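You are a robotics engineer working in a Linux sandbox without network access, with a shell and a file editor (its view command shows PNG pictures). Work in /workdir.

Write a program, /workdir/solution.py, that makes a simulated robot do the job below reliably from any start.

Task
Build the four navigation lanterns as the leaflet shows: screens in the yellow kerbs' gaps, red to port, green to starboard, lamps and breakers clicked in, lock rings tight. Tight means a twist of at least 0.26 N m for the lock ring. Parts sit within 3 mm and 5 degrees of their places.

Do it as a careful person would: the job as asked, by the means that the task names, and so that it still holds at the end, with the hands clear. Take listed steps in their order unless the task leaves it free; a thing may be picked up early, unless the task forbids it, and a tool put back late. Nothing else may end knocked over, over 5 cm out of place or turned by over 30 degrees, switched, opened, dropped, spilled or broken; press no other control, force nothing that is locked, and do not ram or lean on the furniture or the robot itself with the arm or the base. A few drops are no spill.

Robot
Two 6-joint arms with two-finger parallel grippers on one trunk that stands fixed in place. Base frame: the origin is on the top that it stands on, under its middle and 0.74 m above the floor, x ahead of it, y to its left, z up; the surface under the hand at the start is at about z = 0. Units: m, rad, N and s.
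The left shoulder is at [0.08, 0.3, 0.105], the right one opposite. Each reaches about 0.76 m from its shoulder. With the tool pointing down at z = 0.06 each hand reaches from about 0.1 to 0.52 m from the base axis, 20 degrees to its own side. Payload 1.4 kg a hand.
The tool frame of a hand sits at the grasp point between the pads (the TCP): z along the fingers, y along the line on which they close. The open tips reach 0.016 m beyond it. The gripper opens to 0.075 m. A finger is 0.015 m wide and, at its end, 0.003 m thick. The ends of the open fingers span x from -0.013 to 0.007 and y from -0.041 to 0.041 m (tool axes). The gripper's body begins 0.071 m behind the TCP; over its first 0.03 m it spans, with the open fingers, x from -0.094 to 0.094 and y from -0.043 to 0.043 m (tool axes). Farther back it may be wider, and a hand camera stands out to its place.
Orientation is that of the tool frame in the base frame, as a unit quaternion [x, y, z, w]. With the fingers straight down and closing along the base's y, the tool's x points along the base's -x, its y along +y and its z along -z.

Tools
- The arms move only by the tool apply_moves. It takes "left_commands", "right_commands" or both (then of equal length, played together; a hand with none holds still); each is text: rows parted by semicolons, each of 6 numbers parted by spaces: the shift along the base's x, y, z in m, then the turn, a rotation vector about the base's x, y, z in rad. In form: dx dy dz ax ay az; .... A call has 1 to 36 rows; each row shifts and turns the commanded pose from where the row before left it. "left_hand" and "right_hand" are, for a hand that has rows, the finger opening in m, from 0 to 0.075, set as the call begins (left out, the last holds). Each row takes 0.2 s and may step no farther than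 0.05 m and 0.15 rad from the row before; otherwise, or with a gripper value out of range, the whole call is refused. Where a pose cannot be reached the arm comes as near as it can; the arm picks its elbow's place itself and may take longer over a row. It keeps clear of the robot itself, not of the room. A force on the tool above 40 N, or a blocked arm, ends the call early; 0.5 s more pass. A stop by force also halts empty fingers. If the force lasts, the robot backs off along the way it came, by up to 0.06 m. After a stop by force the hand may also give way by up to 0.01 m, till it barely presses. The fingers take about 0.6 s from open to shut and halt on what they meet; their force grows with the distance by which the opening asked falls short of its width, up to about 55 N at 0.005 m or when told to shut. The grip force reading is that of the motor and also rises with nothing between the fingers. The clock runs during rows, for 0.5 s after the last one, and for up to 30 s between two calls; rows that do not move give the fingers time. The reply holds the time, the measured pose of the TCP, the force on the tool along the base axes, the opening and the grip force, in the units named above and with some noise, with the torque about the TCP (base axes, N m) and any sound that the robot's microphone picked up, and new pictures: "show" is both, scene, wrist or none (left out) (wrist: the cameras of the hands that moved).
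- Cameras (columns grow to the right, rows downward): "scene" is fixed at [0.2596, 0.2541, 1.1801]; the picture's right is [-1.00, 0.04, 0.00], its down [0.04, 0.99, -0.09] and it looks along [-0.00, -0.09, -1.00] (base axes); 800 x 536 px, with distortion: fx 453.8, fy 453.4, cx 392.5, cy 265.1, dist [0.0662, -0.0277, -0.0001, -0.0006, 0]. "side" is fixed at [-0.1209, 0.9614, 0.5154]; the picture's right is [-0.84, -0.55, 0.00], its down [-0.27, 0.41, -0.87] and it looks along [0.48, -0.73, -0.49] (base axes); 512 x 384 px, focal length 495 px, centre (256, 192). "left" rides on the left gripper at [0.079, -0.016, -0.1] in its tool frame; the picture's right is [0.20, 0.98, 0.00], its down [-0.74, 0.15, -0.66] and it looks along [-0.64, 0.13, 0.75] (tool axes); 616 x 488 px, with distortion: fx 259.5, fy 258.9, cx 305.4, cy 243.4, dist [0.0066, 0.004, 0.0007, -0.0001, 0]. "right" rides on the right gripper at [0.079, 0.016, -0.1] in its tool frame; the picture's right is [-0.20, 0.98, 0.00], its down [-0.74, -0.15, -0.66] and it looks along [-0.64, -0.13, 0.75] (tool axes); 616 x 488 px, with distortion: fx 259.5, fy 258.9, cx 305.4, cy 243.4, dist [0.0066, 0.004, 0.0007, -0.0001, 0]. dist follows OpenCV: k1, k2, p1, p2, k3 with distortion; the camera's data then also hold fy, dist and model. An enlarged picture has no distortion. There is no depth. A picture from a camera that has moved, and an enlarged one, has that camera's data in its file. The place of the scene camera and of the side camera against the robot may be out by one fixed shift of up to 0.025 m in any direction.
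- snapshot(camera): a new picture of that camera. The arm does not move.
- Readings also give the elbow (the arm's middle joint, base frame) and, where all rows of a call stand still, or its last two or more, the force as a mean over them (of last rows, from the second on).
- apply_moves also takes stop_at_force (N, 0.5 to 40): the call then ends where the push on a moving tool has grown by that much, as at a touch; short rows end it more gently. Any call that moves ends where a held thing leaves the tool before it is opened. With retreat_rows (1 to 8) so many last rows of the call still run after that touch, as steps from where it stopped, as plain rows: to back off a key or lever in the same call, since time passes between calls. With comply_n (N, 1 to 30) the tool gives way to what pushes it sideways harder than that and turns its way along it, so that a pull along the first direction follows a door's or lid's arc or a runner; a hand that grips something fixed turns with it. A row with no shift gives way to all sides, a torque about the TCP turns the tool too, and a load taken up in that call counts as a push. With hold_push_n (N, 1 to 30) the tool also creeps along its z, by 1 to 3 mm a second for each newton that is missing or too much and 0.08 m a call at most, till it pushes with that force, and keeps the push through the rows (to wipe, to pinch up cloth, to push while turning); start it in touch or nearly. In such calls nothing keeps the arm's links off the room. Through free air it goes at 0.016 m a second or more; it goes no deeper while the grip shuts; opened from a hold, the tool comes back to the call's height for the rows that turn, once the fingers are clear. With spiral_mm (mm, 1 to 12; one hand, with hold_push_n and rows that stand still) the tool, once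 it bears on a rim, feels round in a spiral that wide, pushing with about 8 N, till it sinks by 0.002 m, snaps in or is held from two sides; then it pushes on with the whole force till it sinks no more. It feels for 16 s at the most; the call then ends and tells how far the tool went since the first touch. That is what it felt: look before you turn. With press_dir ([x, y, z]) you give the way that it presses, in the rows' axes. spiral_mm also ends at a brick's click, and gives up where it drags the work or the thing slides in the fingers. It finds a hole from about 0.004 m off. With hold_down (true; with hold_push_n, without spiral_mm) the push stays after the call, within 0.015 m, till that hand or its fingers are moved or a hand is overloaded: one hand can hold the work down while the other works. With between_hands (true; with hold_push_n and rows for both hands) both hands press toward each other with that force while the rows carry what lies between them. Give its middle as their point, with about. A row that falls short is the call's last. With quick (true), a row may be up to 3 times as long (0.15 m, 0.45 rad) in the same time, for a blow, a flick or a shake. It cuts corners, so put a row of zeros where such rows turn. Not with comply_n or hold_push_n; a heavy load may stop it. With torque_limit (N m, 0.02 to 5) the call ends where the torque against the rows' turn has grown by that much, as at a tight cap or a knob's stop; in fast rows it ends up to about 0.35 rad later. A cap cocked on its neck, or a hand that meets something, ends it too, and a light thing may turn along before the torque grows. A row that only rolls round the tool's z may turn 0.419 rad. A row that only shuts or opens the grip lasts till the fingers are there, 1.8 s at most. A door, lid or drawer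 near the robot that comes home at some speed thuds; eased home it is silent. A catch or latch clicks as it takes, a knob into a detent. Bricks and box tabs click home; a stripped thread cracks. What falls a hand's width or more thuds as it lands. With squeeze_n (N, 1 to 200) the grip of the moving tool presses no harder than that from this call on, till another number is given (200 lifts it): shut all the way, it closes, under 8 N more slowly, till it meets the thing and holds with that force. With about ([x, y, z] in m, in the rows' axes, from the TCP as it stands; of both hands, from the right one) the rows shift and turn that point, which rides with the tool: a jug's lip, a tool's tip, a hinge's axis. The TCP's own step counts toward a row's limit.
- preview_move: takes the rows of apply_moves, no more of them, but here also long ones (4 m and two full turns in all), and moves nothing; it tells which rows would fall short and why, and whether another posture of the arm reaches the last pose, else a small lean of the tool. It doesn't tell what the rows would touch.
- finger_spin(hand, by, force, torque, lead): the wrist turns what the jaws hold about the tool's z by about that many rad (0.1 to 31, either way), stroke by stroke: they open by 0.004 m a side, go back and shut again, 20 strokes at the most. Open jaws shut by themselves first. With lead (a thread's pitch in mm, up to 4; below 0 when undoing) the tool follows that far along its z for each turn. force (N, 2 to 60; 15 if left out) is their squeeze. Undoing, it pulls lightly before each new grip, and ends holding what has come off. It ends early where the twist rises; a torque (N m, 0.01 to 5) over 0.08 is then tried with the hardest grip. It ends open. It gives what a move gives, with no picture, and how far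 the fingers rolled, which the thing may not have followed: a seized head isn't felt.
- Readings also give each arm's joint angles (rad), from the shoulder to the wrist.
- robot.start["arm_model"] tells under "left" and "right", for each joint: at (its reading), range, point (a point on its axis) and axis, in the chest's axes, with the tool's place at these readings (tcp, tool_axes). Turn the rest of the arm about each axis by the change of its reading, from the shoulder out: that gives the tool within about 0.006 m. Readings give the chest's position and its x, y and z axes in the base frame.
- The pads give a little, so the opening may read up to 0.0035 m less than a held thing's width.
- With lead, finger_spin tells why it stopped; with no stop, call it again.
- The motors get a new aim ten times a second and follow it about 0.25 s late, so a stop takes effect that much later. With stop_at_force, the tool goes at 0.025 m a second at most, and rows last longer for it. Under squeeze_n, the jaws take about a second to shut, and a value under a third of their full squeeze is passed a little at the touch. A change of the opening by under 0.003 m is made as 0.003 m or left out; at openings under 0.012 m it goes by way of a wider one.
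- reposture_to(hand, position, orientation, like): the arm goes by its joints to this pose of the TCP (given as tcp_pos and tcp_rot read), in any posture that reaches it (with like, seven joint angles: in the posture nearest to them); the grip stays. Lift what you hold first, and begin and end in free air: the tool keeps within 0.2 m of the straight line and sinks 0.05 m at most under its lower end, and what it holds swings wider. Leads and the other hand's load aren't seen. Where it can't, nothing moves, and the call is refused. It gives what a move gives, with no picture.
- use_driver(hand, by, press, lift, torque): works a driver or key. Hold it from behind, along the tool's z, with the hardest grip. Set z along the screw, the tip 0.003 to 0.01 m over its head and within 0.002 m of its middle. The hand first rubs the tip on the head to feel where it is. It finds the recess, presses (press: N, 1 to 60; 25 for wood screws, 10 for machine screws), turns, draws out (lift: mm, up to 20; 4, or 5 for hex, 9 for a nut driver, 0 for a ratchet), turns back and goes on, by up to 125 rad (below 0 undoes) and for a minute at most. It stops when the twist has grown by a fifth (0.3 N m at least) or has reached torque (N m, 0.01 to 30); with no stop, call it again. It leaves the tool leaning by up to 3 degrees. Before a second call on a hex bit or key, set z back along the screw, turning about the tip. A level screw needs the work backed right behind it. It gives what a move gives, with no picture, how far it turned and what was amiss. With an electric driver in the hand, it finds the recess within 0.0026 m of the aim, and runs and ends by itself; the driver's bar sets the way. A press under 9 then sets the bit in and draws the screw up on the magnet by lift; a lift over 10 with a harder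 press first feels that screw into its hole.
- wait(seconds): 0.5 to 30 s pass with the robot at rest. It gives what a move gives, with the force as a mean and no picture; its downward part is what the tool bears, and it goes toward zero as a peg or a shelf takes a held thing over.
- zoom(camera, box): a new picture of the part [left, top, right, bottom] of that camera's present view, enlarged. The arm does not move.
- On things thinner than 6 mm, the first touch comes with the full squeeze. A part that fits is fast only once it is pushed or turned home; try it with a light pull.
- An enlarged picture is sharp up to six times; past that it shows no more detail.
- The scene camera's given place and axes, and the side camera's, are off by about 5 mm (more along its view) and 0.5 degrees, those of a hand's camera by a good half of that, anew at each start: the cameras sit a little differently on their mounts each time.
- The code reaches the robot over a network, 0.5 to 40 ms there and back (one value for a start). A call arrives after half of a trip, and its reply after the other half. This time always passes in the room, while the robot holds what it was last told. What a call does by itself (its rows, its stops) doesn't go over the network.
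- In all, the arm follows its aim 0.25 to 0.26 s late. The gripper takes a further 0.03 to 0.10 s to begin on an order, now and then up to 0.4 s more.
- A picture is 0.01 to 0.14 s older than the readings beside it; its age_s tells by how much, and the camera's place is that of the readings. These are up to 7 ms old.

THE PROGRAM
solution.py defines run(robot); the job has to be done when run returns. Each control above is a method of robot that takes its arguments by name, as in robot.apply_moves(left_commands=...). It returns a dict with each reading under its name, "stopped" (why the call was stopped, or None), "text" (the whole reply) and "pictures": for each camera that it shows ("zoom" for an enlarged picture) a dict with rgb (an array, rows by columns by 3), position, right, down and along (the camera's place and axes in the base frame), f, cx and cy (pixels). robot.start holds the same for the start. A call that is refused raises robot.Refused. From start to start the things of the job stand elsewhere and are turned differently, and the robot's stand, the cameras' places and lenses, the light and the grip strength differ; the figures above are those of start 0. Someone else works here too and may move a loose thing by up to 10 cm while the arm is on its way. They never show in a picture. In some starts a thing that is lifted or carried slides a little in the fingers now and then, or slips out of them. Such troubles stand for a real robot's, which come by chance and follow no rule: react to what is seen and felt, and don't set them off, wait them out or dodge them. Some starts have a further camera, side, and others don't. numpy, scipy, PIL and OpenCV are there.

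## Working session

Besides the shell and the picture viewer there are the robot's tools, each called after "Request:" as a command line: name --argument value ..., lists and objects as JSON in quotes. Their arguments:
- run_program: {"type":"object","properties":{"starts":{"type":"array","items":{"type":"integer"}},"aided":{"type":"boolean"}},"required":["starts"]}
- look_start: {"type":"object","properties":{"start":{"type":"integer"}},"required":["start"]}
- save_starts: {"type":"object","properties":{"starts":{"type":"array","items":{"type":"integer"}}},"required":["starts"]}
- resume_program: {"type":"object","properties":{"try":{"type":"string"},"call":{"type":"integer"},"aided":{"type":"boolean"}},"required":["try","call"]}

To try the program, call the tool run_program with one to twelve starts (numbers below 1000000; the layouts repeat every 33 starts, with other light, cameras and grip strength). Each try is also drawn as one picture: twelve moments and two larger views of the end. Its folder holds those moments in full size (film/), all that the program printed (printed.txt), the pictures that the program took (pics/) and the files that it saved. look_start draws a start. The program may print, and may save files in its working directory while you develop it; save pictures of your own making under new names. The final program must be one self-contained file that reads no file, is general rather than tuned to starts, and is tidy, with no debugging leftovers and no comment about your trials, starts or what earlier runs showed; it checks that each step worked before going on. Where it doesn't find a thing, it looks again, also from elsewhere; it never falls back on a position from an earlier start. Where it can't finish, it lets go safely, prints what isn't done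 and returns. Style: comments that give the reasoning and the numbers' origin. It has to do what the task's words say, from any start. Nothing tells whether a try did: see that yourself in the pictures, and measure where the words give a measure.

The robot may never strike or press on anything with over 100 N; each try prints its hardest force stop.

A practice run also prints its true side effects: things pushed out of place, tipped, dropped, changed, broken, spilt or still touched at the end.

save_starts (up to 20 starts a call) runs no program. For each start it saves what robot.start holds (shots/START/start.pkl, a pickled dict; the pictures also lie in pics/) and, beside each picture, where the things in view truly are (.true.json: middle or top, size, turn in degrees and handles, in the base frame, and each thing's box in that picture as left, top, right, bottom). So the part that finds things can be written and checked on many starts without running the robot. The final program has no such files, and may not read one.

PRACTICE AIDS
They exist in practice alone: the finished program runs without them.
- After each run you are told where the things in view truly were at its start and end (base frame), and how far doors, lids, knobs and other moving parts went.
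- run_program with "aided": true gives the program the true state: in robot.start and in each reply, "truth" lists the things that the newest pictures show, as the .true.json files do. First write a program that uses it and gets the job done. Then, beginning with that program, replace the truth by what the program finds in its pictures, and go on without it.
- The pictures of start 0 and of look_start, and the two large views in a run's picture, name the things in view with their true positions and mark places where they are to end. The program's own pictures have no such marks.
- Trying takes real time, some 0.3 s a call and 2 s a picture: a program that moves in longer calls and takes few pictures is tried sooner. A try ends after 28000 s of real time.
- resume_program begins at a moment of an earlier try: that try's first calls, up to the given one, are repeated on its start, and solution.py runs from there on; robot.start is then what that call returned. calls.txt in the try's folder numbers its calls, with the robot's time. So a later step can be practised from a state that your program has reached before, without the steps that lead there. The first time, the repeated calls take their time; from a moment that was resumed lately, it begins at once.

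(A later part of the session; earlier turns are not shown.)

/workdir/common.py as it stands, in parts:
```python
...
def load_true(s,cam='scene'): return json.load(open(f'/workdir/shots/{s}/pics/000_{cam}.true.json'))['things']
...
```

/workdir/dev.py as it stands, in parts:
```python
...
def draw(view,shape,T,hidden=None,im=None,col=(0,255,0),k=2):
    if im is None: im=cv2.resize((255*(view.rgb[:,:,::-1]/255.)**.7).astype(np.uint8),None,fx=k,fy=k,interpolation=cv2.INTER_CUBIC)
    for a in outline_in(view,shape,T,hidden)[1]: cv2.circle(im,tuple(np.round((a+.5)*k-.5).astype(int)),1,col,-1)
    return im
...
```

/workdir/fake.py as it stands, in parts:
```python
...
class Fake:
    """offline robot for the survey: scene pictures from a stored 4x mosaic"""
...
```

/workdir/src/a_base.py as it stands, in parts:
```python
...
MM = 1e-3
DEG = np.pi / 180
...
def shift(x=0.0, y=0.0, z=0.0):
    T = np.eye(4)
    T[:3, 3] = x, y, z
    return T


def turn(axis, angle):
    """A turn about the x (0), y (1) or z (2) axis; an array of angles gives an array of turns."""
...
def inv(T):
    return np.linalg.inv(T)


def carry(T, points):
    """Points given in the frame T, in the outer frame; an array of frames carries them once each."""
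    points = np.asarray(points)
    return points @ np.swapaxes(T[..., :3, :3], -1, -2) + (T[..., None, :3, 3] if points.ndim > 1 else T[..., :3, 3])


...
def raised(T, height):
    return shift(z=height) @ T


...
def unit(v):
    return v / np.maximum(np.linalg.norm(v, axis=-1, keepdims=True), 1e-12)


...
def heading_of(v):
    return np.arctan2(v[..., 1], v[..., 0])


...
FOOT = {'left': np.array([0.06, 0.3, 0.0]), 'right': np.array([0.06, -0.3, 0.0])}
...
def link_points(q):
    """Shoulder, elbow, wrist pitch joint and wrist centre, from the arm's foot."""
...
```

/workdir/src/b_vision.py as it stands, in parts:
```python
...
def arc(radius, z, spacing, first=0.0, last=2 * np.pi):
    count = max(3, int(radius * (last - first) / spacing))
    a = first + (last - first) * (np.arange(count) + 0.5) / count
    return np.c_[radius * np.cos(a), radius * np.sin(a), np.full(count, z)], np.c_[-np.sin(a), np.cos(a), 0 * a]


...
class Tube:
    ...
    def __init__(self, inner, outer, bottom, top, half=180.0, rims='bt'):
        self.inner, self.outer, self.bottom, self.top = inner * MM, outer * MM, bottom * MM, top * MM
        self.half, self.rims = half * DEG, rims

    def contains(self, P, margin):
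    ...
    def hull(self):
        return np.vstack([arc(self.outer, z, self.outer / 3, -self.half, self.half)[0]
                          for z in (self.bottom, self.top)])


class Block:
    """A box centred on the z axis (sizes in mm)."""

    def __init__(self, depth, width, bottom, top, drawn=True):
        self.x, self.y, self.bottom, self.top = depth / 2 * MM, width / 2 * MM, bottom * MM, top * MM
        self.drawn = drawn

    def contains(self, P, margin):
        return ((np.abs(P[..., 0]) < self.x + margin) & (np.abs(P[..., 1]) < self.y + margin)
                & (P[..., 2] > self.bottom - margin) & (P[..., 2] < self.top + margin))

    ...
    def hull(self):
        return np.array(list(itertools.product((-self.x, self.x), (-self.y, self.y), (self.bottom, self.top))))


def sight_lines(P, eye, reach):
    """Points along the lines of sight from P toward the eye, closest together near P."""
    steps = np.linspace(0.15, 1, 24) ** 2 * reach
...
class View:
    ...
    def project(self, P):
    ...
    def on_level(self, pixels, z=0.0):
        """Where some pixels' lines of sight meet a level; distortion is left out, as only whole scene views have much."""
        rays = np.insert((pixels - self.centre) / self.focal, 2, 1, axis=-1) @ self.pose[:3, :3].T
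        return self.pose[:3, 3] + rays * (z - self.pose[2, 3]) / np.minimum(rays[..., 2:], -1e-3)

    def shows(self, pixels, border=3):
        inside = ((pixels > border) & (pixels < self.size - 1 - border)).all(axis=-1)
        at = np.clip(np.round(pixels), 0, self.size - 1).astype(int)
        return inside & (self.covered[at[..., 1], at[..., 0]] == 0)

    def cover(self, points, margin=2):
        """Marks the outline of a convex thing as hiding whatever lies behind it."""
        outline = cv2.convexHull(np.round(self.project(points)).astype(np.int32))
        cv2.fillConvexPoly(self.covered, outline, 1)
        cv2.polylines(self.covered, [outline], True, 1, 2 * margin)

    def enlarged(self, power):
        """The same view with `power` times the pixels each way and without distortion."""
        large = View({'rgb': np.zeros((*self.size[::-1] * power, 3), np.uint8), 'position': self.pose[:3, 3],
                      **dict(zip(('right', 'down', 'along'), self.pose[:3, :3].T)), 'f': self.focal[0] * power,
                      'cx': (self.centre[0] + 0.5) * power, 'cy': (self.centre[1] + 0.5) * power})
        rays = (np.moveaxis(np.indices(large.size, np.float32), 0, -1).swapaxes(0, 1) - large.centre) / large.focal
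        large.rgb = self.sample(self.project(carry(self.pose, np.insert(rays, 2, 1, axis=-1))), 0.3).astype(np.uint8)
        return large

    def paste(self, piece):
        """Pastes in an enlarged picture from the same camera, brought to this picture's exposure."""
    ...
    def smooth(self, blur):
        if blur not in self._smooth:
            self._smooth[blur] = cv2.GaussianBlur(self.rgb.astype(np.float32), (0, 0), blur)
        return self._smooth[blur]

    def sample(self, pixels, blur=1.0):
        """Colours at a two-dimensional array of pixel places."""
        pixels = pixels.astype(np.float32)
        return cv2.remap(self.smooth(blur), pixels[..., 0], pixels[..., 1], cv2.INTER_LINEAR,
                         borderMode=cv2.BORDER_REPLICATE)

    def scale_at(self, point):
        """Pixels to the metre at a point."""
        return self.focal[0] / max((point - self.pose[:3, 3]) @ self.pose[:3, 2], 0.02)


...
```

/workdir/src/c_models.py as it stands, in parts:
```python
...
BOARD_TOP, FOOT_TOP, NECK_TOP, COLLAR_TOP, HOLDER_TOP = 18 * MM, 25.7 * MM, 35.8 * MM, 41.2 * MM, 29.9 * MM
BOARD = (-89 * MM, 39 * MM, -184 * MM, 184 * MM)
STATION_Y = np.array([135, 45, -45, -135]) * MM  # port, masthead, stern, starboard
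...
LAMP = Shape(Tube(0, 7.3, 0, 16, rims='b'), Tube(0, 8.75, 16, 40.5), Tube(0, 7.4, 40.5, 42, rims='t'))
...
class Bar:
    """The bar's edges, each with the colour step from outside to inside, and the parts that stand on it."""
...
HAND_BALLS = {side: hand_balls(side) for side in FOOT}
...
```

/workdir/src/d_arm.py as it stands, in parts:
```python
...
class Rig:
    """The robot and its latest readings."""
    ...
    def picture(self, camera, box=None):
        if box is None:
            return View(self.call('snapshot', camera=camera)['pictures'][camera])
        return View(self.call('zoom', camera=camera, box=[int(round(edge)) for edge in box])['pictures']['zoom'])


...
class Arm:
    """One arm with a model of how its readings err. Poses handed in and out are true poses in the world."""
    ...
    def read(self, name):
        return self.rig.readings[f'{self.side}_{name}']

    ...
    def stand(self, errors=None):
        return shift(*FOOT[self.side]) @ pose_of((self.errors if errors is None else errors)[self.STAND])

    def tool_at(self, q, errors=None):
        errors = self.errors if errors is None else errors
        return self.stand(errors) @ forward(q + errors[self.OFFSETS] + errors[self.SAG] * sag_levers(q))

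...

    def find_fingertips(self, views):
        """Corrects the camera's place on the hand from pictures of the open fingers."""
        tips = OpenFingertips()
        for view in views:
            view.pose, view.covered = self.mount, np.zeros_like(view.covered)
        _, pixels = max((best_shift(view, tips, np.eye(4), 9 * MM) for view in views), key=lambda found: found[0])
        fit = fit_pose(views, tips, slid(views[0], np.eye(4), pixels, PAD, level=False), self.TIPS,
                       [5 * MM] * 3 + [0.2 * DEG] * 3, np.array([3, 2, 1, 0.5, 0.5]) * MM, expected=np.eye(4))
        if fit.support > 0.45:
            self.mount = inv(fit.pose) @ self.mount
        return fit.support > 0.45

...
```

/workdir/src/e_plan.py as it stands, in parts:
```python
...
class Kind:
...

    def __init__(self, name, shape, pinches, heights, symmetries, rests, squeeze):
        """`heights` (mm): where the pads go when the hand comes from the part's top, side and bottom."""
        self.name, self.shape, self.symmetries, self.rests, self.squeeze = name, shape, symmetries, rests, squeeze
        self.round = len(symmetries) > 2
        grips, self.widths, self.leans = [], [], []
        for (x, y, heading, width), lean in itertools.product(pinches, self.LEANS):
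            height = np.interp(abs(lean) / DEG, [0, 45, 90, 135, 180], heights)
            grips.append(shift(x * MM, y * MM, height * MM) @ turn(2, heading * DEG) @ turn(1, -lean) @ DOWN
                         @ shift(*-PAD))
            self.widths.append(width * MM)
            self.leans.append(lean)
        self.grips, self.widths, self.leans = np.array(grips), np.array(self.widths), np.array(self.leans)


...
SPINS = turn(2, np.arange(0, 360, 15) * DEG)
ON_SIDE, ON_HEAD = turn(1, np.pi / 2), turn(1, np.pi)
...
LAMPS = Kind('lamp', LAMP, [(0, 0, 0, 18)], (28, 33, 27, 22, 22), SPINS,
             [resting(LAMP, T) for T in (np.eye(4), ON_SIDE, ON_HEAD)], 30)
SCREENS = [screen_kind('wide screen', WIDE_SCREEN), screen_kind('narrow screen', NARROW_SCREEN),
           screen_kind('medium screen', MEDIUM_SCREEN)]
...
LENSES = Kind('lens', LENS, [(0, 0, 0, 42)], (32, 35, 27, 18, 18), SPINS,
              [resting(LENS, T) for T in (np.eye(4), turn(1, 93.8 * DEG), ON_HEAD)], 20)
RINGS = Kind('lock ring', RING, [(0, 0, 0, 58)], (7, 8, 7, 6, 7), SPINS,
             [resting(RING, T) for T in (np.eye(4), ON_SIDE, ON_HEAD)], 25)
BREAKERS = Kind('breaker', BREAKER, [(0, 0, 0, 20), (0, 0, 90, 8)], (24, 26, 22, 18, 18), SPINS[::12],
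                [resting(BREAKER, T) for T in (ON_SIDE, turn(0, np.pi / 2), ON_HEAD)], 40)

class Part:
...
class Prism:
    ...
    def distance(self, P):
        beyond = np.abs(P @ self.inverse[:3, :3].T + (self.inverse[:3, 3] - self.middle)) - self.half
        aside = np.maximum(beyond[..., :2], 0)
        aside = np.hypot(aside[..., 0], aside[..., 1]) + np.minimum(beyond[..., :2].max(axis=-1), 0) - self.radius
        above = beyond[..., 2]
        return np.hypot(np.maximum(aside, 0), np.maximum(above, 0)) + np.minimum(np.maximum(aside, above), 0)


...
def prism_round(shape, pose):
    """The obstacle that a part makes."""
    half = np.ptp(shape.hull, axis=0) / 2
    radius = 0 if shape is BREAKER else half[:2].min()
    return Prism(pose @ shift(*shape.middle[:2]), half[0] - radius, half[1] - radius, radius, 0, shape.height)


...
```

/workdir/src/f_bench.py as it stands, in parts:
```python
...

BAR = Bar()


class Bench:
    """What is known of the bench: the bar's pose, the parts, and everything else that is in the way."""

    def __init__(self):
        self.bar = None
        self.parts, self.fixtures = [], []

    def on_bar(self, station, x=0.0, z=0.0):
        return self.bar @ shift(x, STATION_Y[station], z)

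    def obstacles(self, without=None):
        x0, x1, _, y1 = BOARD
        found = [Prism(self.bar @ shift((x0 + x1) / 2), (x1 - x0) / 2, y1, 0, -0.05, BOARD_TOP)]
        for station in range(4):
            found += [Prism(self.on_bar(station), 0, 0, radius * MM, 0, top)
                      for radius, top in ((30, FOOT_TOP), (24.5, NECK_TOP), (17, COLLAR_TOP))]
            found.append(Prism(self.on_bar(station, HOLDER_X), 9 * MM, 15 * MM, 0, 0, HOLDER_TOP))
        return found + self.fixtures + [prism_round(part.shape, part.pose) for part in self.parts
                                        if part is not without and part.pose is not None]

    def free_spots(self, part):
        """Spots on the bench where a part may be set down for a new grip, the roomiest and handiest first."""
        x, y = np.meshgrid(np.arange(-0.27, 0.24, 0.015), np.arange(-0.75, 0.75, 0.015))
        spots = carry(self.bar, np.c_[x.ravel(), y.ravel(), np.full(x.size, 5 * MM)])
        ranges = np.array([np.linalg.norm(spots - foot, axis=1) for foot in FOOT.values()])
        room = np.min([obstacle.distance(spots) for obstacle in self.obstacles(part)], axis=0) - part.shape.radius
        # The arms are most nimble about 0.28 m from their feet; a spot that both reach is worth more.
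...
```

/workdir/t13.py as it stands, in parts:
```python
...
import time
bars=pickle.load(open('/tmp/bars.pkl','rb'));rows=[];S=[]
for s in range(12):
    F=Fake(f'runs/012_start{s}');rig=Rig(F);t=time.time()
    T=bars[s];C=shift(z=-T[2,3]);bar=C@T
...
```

View /tmp/m1.png

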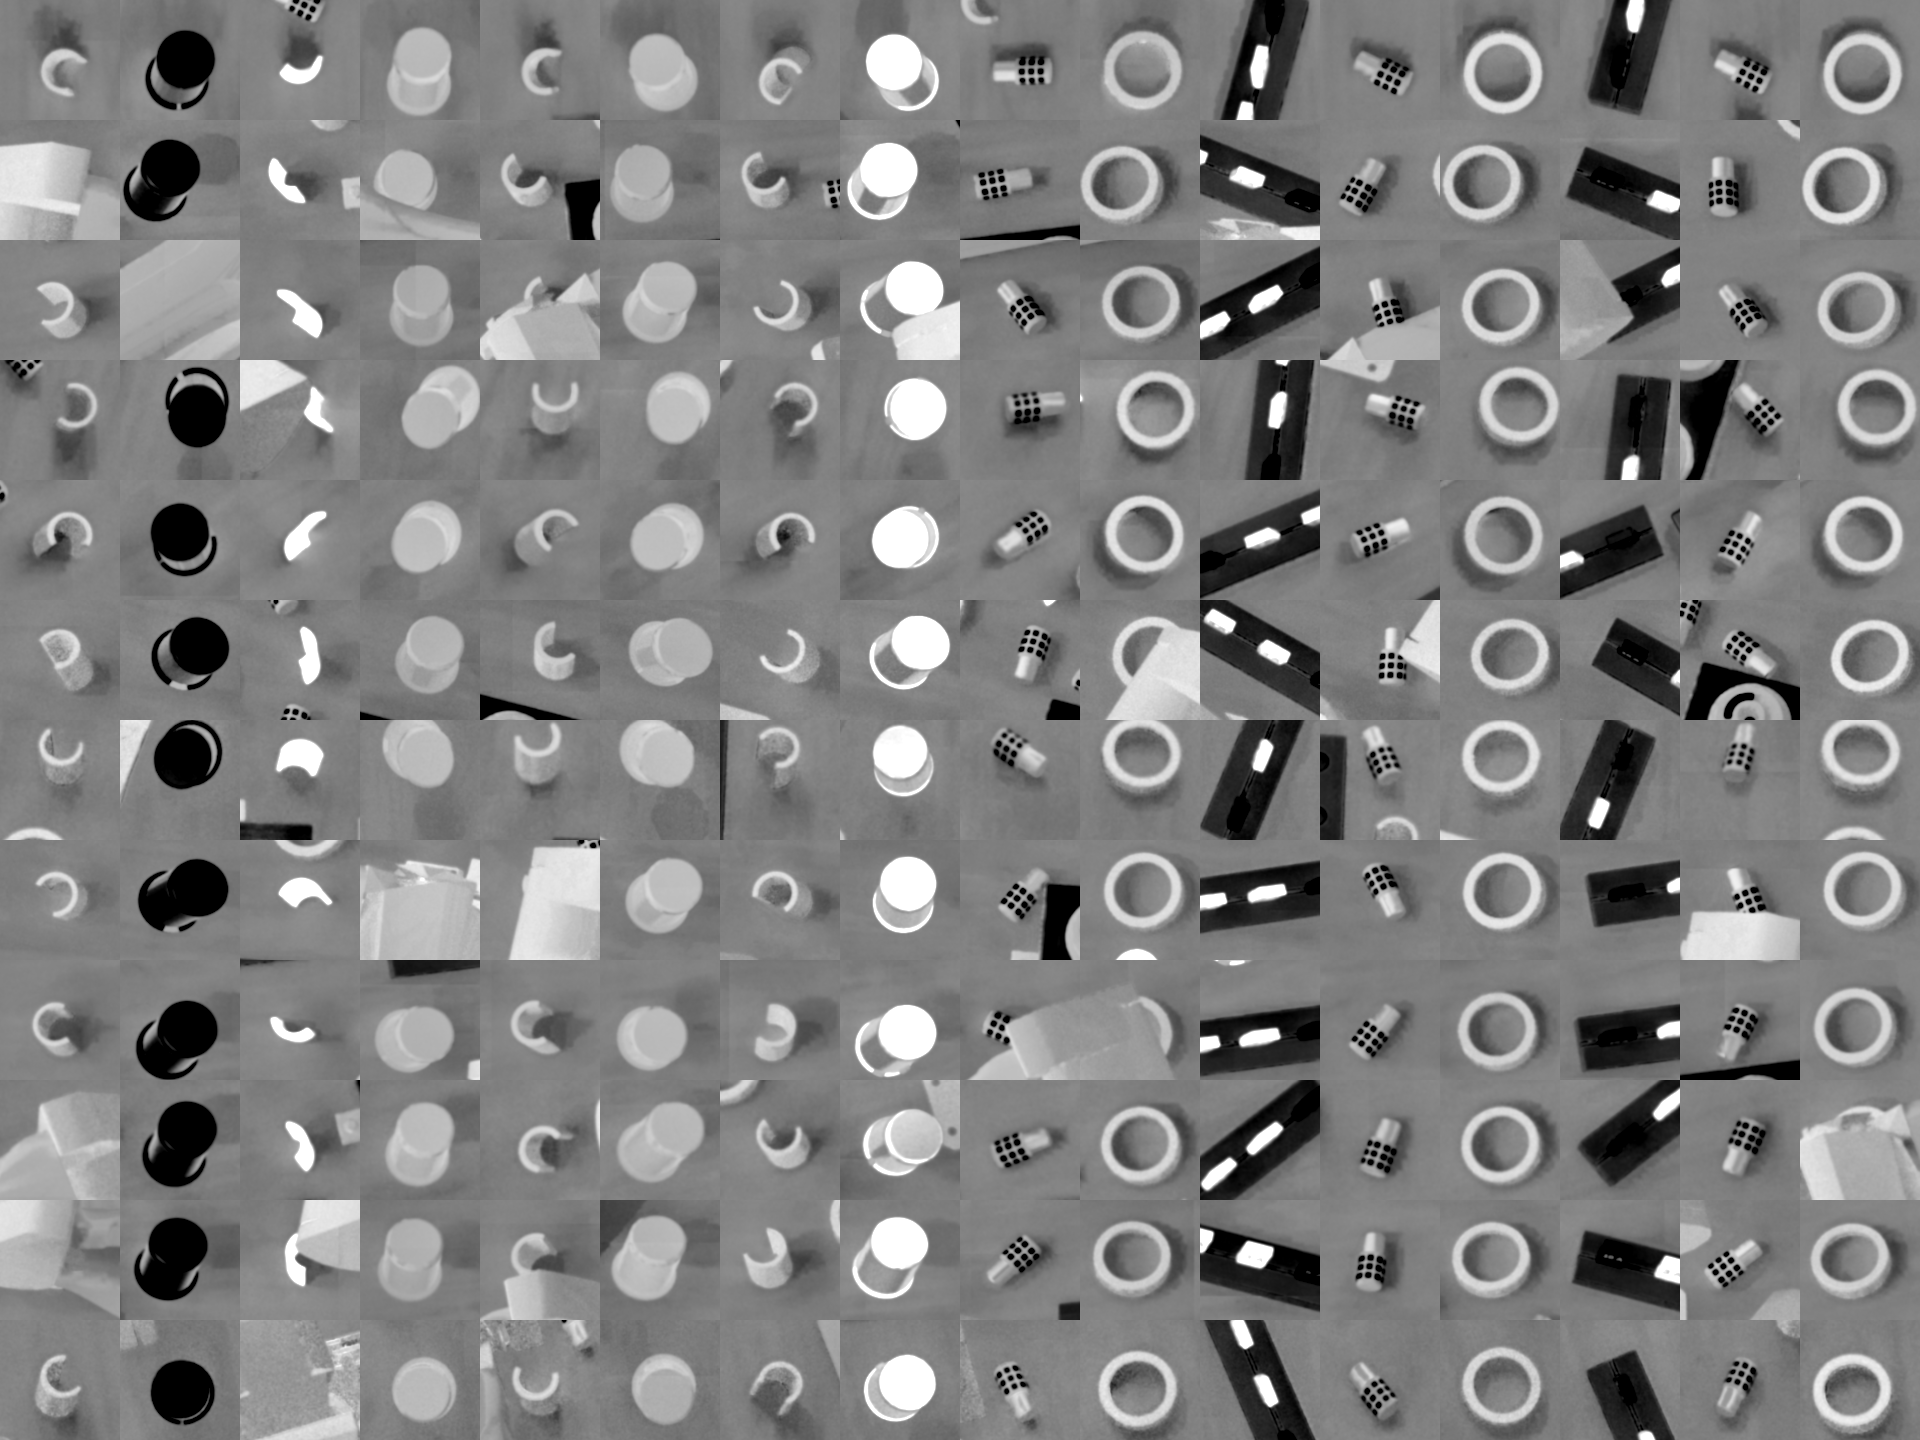

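```bash
cd /workdir && python3 - <<'EOF'
p='/workdir/src/b_vision.py';s=open(p).read()
s=s.replace('''        return np.vstack([arc(self.outer, z, self.outer / 3, -self.half, self.half)[0]
                          for z in (self.bottom, self.top)])
''','''        return np.vstack([arc(self.outer, z, self.outer / 3, -self.half, self.half)[0]
                          for z in (self.bottom, self.top)])

    def pieces(self):
        """Convex pieces that make up the solid, each given by its corners."""
        if not self.inner:
            return self.hull()[None]
        cuts = np.linspace(-self.half, self.half, 2 + int(self.half / (12 * DEG)))
        return np.array([[(r * np.cos(a), r * np.sin(a), z) for a in pair for r in (self.inner, self.outer)
                          for z in (self.bottom, self.top)] for pair in zip(cuts, cuts[1:])])
''')
s=s.replace('''        return np.array(list(itertools.product((-self.x, self.x), (-self.y, self.y), (self.bottom, self.top))))
''','''        return np.array(list(itertools.product((-self.x, self.x), (-self.y, self.y), (self.bottom, self.top))))

    def pieces(self):
        return self.hull()[None]
''')
s=s.replace('''        outline = cv2.convexHull(np.round(self.project(points)).astype(np.int32))
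        cv2.fillConvexPoly(self.covered, outline, 1)
        cv2.polylines(self.covered, [outline], True, 1, 2 * margin)
''','''        outline = cv2.convexHull(np.round(self.project(points)).astype(np.int32))
        cv2.fillConvexPoly(self.covered, outline, 1)
        cv2.polylines(self.covered, [outline], True, 1, 2 * margin)

    def cover_balls(self, centres, radius):
        """Marks the convex thing that some balls of one radius span, as far as it lies ahead of the camera."""
        ball = radius * unit(np.array([p for p in itertools.product((-1, 0, 1), repeat=3) if any(p)]))
        points = (np.array(centres)[:, None] + ball).reshape(-1, 3)
        ahead = carry(inv(self.pose), points)[:, 2] > 0.02
        if ahead.any():
            self.cover(points[ahead], 1)
''')
open(p,'w').write(s)
EOF
cat > src/g_survey.py <<'EOF'


# -------------------------------------------------------------------------------------------------- the survey

# Each sort of part: its kind, its colour and how many there are.
SORTS = [(LAMPS, 'white', 4), (SCREENS[0], 'black', 2), (SCREENS[1], 'blue', 1), (SCREENS[2], 'grey', 1),
         (LENSES, 'red', 1), (LENSES, 'clear', 2), (LENSES, 'green', 1), (RINGS, 'black', 4),
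         (BREAKERS, 'purple', 2), (BREAKERS, 'red', 1), (BREAKERS, 'orange', 1)]


def enlarged_scene(rig, correction, bar):
    """The scene camera's view of the bench, pieced together from enlarged pictures at 1.2 pixels a mm or more."""
    whole = rig.picture('scene')
    whole.pose = correction @ whole.pose
    power = int(np.clip(np.ceil(1200 / whole.scale_at(bar[:3, 3])), 2, 4))
    view = whole.enlarged(power)
    bench = whole.project(level_grid(bar, *IN_USE, 0.02)).reshape(-1, 2)
    for tile in np.unique((bench[whole.shows(bench)] / whole.size * power).astype(int), axis=0):
        size = whole.size / power * 1.04
        corner = np.clip((tile + 0.5) * whole.size / power - size / 2, 0, whole.size - size)
        view.paste(rig.picture('scene', np.r_[corner, corner + size]))
    return view


def colour_maps(view, bench):
    """Which pixels show which colour; `bench` marks those that mostly show the bare bench.

    Colours are log ratios to the bench's colour round about, which cancels exposure and colour cast. The bench is
    beige, so white, grey and black things are all bluer than it, while its shadows are a little yellower.
    """
    red, green, blue = np.moveaxis(np.log(view.smooth(0.8) + 8), -1, 0)
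    tones = np.stack([(red + green + blue) / 3, red - green, blue - (red + green) / 2], axis=-1)
    tones -= np.median(tones[bench][::5], axis=0)
    few = tones[::8, ::8]
    bare = (bench[::8, ::8] & (np.abs(few) < [0.3, 0.08, 0.15]).all(axis=-1)).astype(np.float32)
    blurred = lambda values: cv2.GaussianBlur(values, (0, 0), len(few) / 25)
    tones -= cv2.resize(blurred(few * bare[..., None]) / (blurred(bare)[..., None] + 0.01), tuple(view.size))
    view.tones = tones
    light, red, blue = np.moveaxis(tones, -1, 0)
    plain = (np.abs(red + 0.05) < 0.17) & (blue < 0.4)
    neutral = plain & (blue > 0.06)
    yellow = (blue < -0.3) & (red < -0.45 * blue) & (light > -0.6)
    return {'black': neutral & (light < -0.6) | plain & (light < -1.1) & (blue > -0.06),
            'grey': neutral & (light > -0.9) & (light < 0.3),
            'clear': neutral & (light > -0.3),
            'white': neutral & (light > -0.7) | yellow,
            'yellow': yellow,
            'blue': (blue > 0.4) & (red < -0.1) & (red > -blue),
            'green': (red < -0.3) & (blue < -0.7 * red),
            'red': (red > 0.55) & (blue > -0.8 * red),
            'purple': (red > 0.1) & (blue > 0.15),
            'orange': (red > 0.3) & (blue < -0.55) & (blue < -0.8 * red),
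            'wooden': (red > 0.09) & (blue < -0.14) & (light > -0.7)}


def silhouette(view, solids, T, corner, size):
    """The pixels that some solids fill in a window of the picture."""
    mask = np.zeros(size[::-1], np.uint8)
    for solid in solids:
        pieces = solid.pieces()
        for piece in view.project(carry(T, pieces.reshape(-1, 3))).reshape(len(pieces), -1, 2):
            cv2.fillConvexPoly(mask, cv2.convexHull(np.round((piece - corner) * 8).astype(np.int32)), 1, shift=3)
    return mask


def match_blob(view, maps, kind, colour, box, level):
    """The resting pose at which a part best fills a blob of its colour and leaves the surroundings clear."""
    spot = view.on_level(np.array(box[:2]) + np.array(box[2:]) / 2, level + 0.012)
    scale = view.scale_at(spot)
    half = int(scale * (np.linalg.norm(kind.shape.hull - kind.shape.middle, axis=1).max() + 6 * MM))
    size = tuple(int(max(side + 0.01 * scale - half, 0.016 * scale) + 2 * half) for side in box[2:])
    centre = np.round(np.array(box[:2]) + np.array(box[2:]) / 2)
    window = lambda mask: cv2.warpAffine(mask, np.c_[np.eye(2), np.array(size) // 2 - centre], size,
                                         flags=cv2.INTER_NEAREST).astype(np.float32)
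    open_ = window(1 - view.covered)
    found, yellow = (window(maps[name].view(np.uint8)) * open_ for name in (colour, 'yellow'))
    overlap = lambda picture, mask: cv2.matchTemplate(picture, mask.astype(np.float32), cv2.TM_CCORR)
    band = np.ones((2 * int(2 * MM * scale) + 1,) * 2, np.uint8)
    best = 0.0, None
    for rest in kind.rests + kind.stands:
        for spin in SPINS[:1] if kind.round and abs(rest[2, 2]) > 0.9 else SPINS:
            T = shift(*spot[:2], level) @ spin @ rest
            middle = carry(T, kind.shape.middle)
            frame = view.project(middle) - half, (2 * half + 1,) * 2
            inside = silhouette(view, kind.shape.solids, T, *frame)
            seen = overlap(open_, inside)
            score = overlap(found, 2.0 * inside - cv2.dilate(inside, band))
            if kind is LAMPS:  # the yellow diodes, a third of the body's face, tell a lamp from a white blob
                body = silhouette(view, LAMP.solids[1:2], T, *frame)
                score += np.minimum(3 * overlap(yellow, 2.0 * body - inside) - body.sum(), 0) * 0.5
            # A part must be half in sight, and what is hidden of it counts a little against it.
            score = score / (0.75 * seen + 0.25 * inside.sum()) * (seen > 0.5 * inside.sum())
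            _, top, _, at = cv2.minMaxLoc(score)
            top -= 0.08 * (rest is not (kind.stands + kind.rests)[0])
            if top > best[0]:
                pixel = centre - np.array(size) // 2 + at + half
                best = top, shift(*view.on_level(pixel, middle[2]) - middle) @ T
    return best


def parts_in(view, maps, level=0.0):
    """The parts that rest in the uncovered places of a view."""
    found = []
    for kind, colour, _ in SORTS:
        mask = maps[colour].view(np.uint8) * (1 - view.covered)
        mask = cv2.morphologyEx(cv2.morphologyEx(mask, cv2.MORPH_OPEN, np.ones((2, 2))), cv2.MORPH_CLOSE, np.ones((5, 5)))
        least = 0.1 * np.prod(np.sort(np.ptp(kind.shape.hull, axis=0))[:2])
        for *box, area in cv2.connectedComponentsWithStats(mask)[2][1:]:
            scale = view.scale_at(view.on_level(np.array(box[:2]) + np.array(box[2:]) / 2))
            if area > max(least, 4e-5) * scale ** 2 and max(box[2:]) < 0.16 * scale:
                found.append((*match_blob(view, maps, kind, colour, box, level), kind, colour))
    parts = []
    for score, pose, kind, colour in sorted(found, key=lambda one: -one[0]):
        if score > 0.1:
            part = Part(kind, colour, pose)
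            part.score = score
            if not any(overlapping(part, other) for other in parts):
                parts.append(part)
    return parts


def overlapping(part, other):
    """Whether one part's middle lies in or next to the other: then both are readings of one thing."""
    return any(prism_round(a.shape, a.pose).distance(b.middle()) < 6 * MM for a, b in ((part, other), (other, part)))
EOF
python3 - <<'EOF'
p='/workdir/src/f_bench.py';s=open(p).read()
s=s.replace('''BAR = Bar()
''','''BAR = Bar()
# The bar is screwed to the middle of a 0.85 by 1.4 m top with a wall at its far edge. In the bar's frame:
WALL_X = 0.42
IN_USE = (-0.41, 0.38, -0.68, 0.68)


def level_grid(frame, x0, x1, y0, y1, pitch):
    x, y = np.meshgrid(np.arange(x0, x1, pitch), np.arange(y0, y1, pitch), indexing='ij')
    return carry(frame, np.stack([x, y, 0 * x], axis=-1))


def rough_bar(view, around, reach, turns):
    """The bar's pose within `reach` of a pose, by its red-brown board round the pale lanterns and labels."""
    pitch, margins = 4 * MM, np.array([-0.11, 0.06, -0.21, 0.21])
    board = level_grid(shift(z=BOARD_TOP), *margins, pitch)
    bare = ((board[..., 0] > -0.068) & (board[..., 0] < BOARD[1]) & (np.abs(board[..., 1]) < BOARD[3])
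            & ~BAR.contains(board, 3 * MM))
    found = []
    for frame in around @ turn(2, turns):
        pixels = view.project(level_grid(raised(frame, BOARD_TOP), *margins + reach * np.array([-1, 1, -1, 1]), pitch))
        red, green, _ = np.moveaxis(np.log(view.sample(pixels) + 5), -1, 0)
        shown = view.shows(pixels)
        # The board's red exceeds its green by 0.3 to 0.7 (log) more than that of the bench does.
        brown = np.clip((red - green - np.percentile((red - green)[shown], 35) - 0.15) / 0.15, 0, 1) * shown
        scores = cv2.matchTemplate(brown.astype(np.float32), np.where(bare, 1, -0.7).astype(np.float32), cv2.TM_CCORR)
        _, score, _, (j, i) = cv2.minMaxLoc(scores)
        found.append((score, frame @ shift(i * pitch - reach, j * pitch - reach)))
    return max(found, key=lambda one: one[0])[1]
''')
open(p,'w').write(s)
p='/workdir/src/e_plan.py';s=open(p).read()
s=s.replace("def __init__(self, name, shape, pinches, heights, symmetries, rests, squeeze):","def __init__(self, name, shape, pinches, heights, symmetries, rests, squeeze, stands=()):")
s=s.replace("        self.round = len(symmetries) > 2\n","        self.round, self.stands = len(symmetries) > 2, list(stands)\n")
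s=s.replace("turn(0, np.pi / 2), ON_HEAD)], 40)","turn(0, np.pi / 2), ON_HEAD)], 40, stands=[shift(z=5 * MM)])")
open(p,'w').write(s)
p='/workdir/src/d_arm.py';s=open(p).read()
s=s.replace('''    def find_fingertips(self, views):''','''    def cover_body(self, view):
        """Marks the whole arm and its foot plate in another camera's view."""
        q, foot = self.joints(), self.stand()
        joints = [foot[:3, 3], *carry(foot, link_points(q))]
        for ends in zip(joints, joints[1:]):
            view.cover_balls(ends, 0.062)
        hand = carry(self.tool_at(q), HAND_BALLS[self.side][:, :3] + HAND_BALLS[self.side][:, 4:] * [0, self.opening, 0])
        view.cover_balls([*hand[:-4], *joints[-1] + 0.04 * np.r_[np.eye(3), -np.eye(3)]], 0.022)
        view.cover_balls(hand[-4:], 0.03)
        view.cover_balls(carry(foot, Block(72, 200, 0, 20).hull()), 0.012)

    def find_fingertips(self, views):''')
open(p,'w').write(s)
EOF
cat > t14.py <<'EOF'
from fake import *
import time
bars=pickle.load(open('/tmp/bars.pkl','rb'));ims=[]
for s in map(int,sys.argv[1:]):
    F=Fake(f'runs/012_start{s}');rig=Rig(F);t=time.time()
    T=bars[s];C=shift(z=-T[2,3]);bar=C@T
    v=enlarged_scene(rig,C,bar)
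    px=np.moveaxis(np.indices(v.size),0,-1).swapaxes(0,1);L=carry(inv(bar),v.on_level(px))
    v.covered[:]=~((L[...,0]>IN_USE[0])&(L[...,0]<IN_USE[1])&(np.abs(L[...,1])<IN_USE[3]))
    for side in FOOT: Arm(rig,side).cover_body(v)
    v.cover_balls([(0,0,0),(-.18,0,.56)],.035);v.cover_balls([(0,0,.02)],.07);v.cover_balls([(-.14,0,.65)],.09)
    v.cover(carry(bar,[(x,y,z) for x in BOARD[:2] for y in BOARD[2:] for z in(0,BOARD_TOP)]),3);v.cover(carry(bar@shift(-.025),Block(26,410,0,3).hull()),3)
    for y in STATION_Y: v.cover(carry(bar@shift(0,y),BAR.lantern.hull),2)
    maps=colour_maps(v,v.covered==0)
    n,lab,st,_=cv2.connectedComponentsWithStats(maps['clear'].view(np.uint8)*(1-v.covered));k=1+st[1:,4].argmax()
    v.cover(v.on_level(np.argwhere(lab==k)[::7,::-1]),4)
    P=parts_in(v,maps);print(s,round(time.time()-t,1))
    im=v.rgb[:,:,::-1].copy();im[v.covered>0]//=2
    tr=load_true(s)
    for p in P:
        d=[np.linalg.norm(np.array(t['centre'])[:2]-p.middle()[:2]) for t in tr];t=tr[int(np.argmin(d))]
        half=int(.04*v.scale_at(p.middle()));c=np.round(v.project(p.middle())).astype(int)-half
        m=silhouette(v,p.shape.solids,p.pose,c,(2*half,2*half))>0;tn=v.tones[c[1]:c[1]+2*half,c[0]:c[0]+2*half]
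        print('  ',f'{str(p):22s}',round(p.score,2),round(p.pose[2,2],1),round(heading_of(p.pose[:3,0 if abs(p.pose[2,2])>.5 else 2])/DEG),(t['name'],t['yaw'],((p.middle()-t['centre'])*1000).round().tolist()) if min(d)<.03 else '',np.median(tn[m],axis=0) if tn.shape[:2]==m.shape else '')
        draw(v,p.shape,p.pose,im=im,k=1);cv2.putText(im,f'{p.colour[:3]} {p.kind.name[:4]} {p.score:.2f}',tuple(c),0,.9,(0,255,255),2)
    ims.append(cv2.resize(im,(960,643),interpolation=cv2.INTER_AREA))
while len(ims)%2: ims.append(0*ims[0])
cv2.imwrite('/tmp/m1.png',np.vstack([np.hstack(ims[k:k+2]) for k in range(0,len(ims),2)]))
EOF
python3 t14.py 0 2 4 10
```

```text
Traceback (most recent call last):
  File "/workdir/t14.py", line 10, in <module>
    for side in FOOT: Arm(rig,side).cover_body(v)
                      ~~~^^^^^^^^^^
  File "<string>", line 675, in __init__
KeyError: 'left'
```

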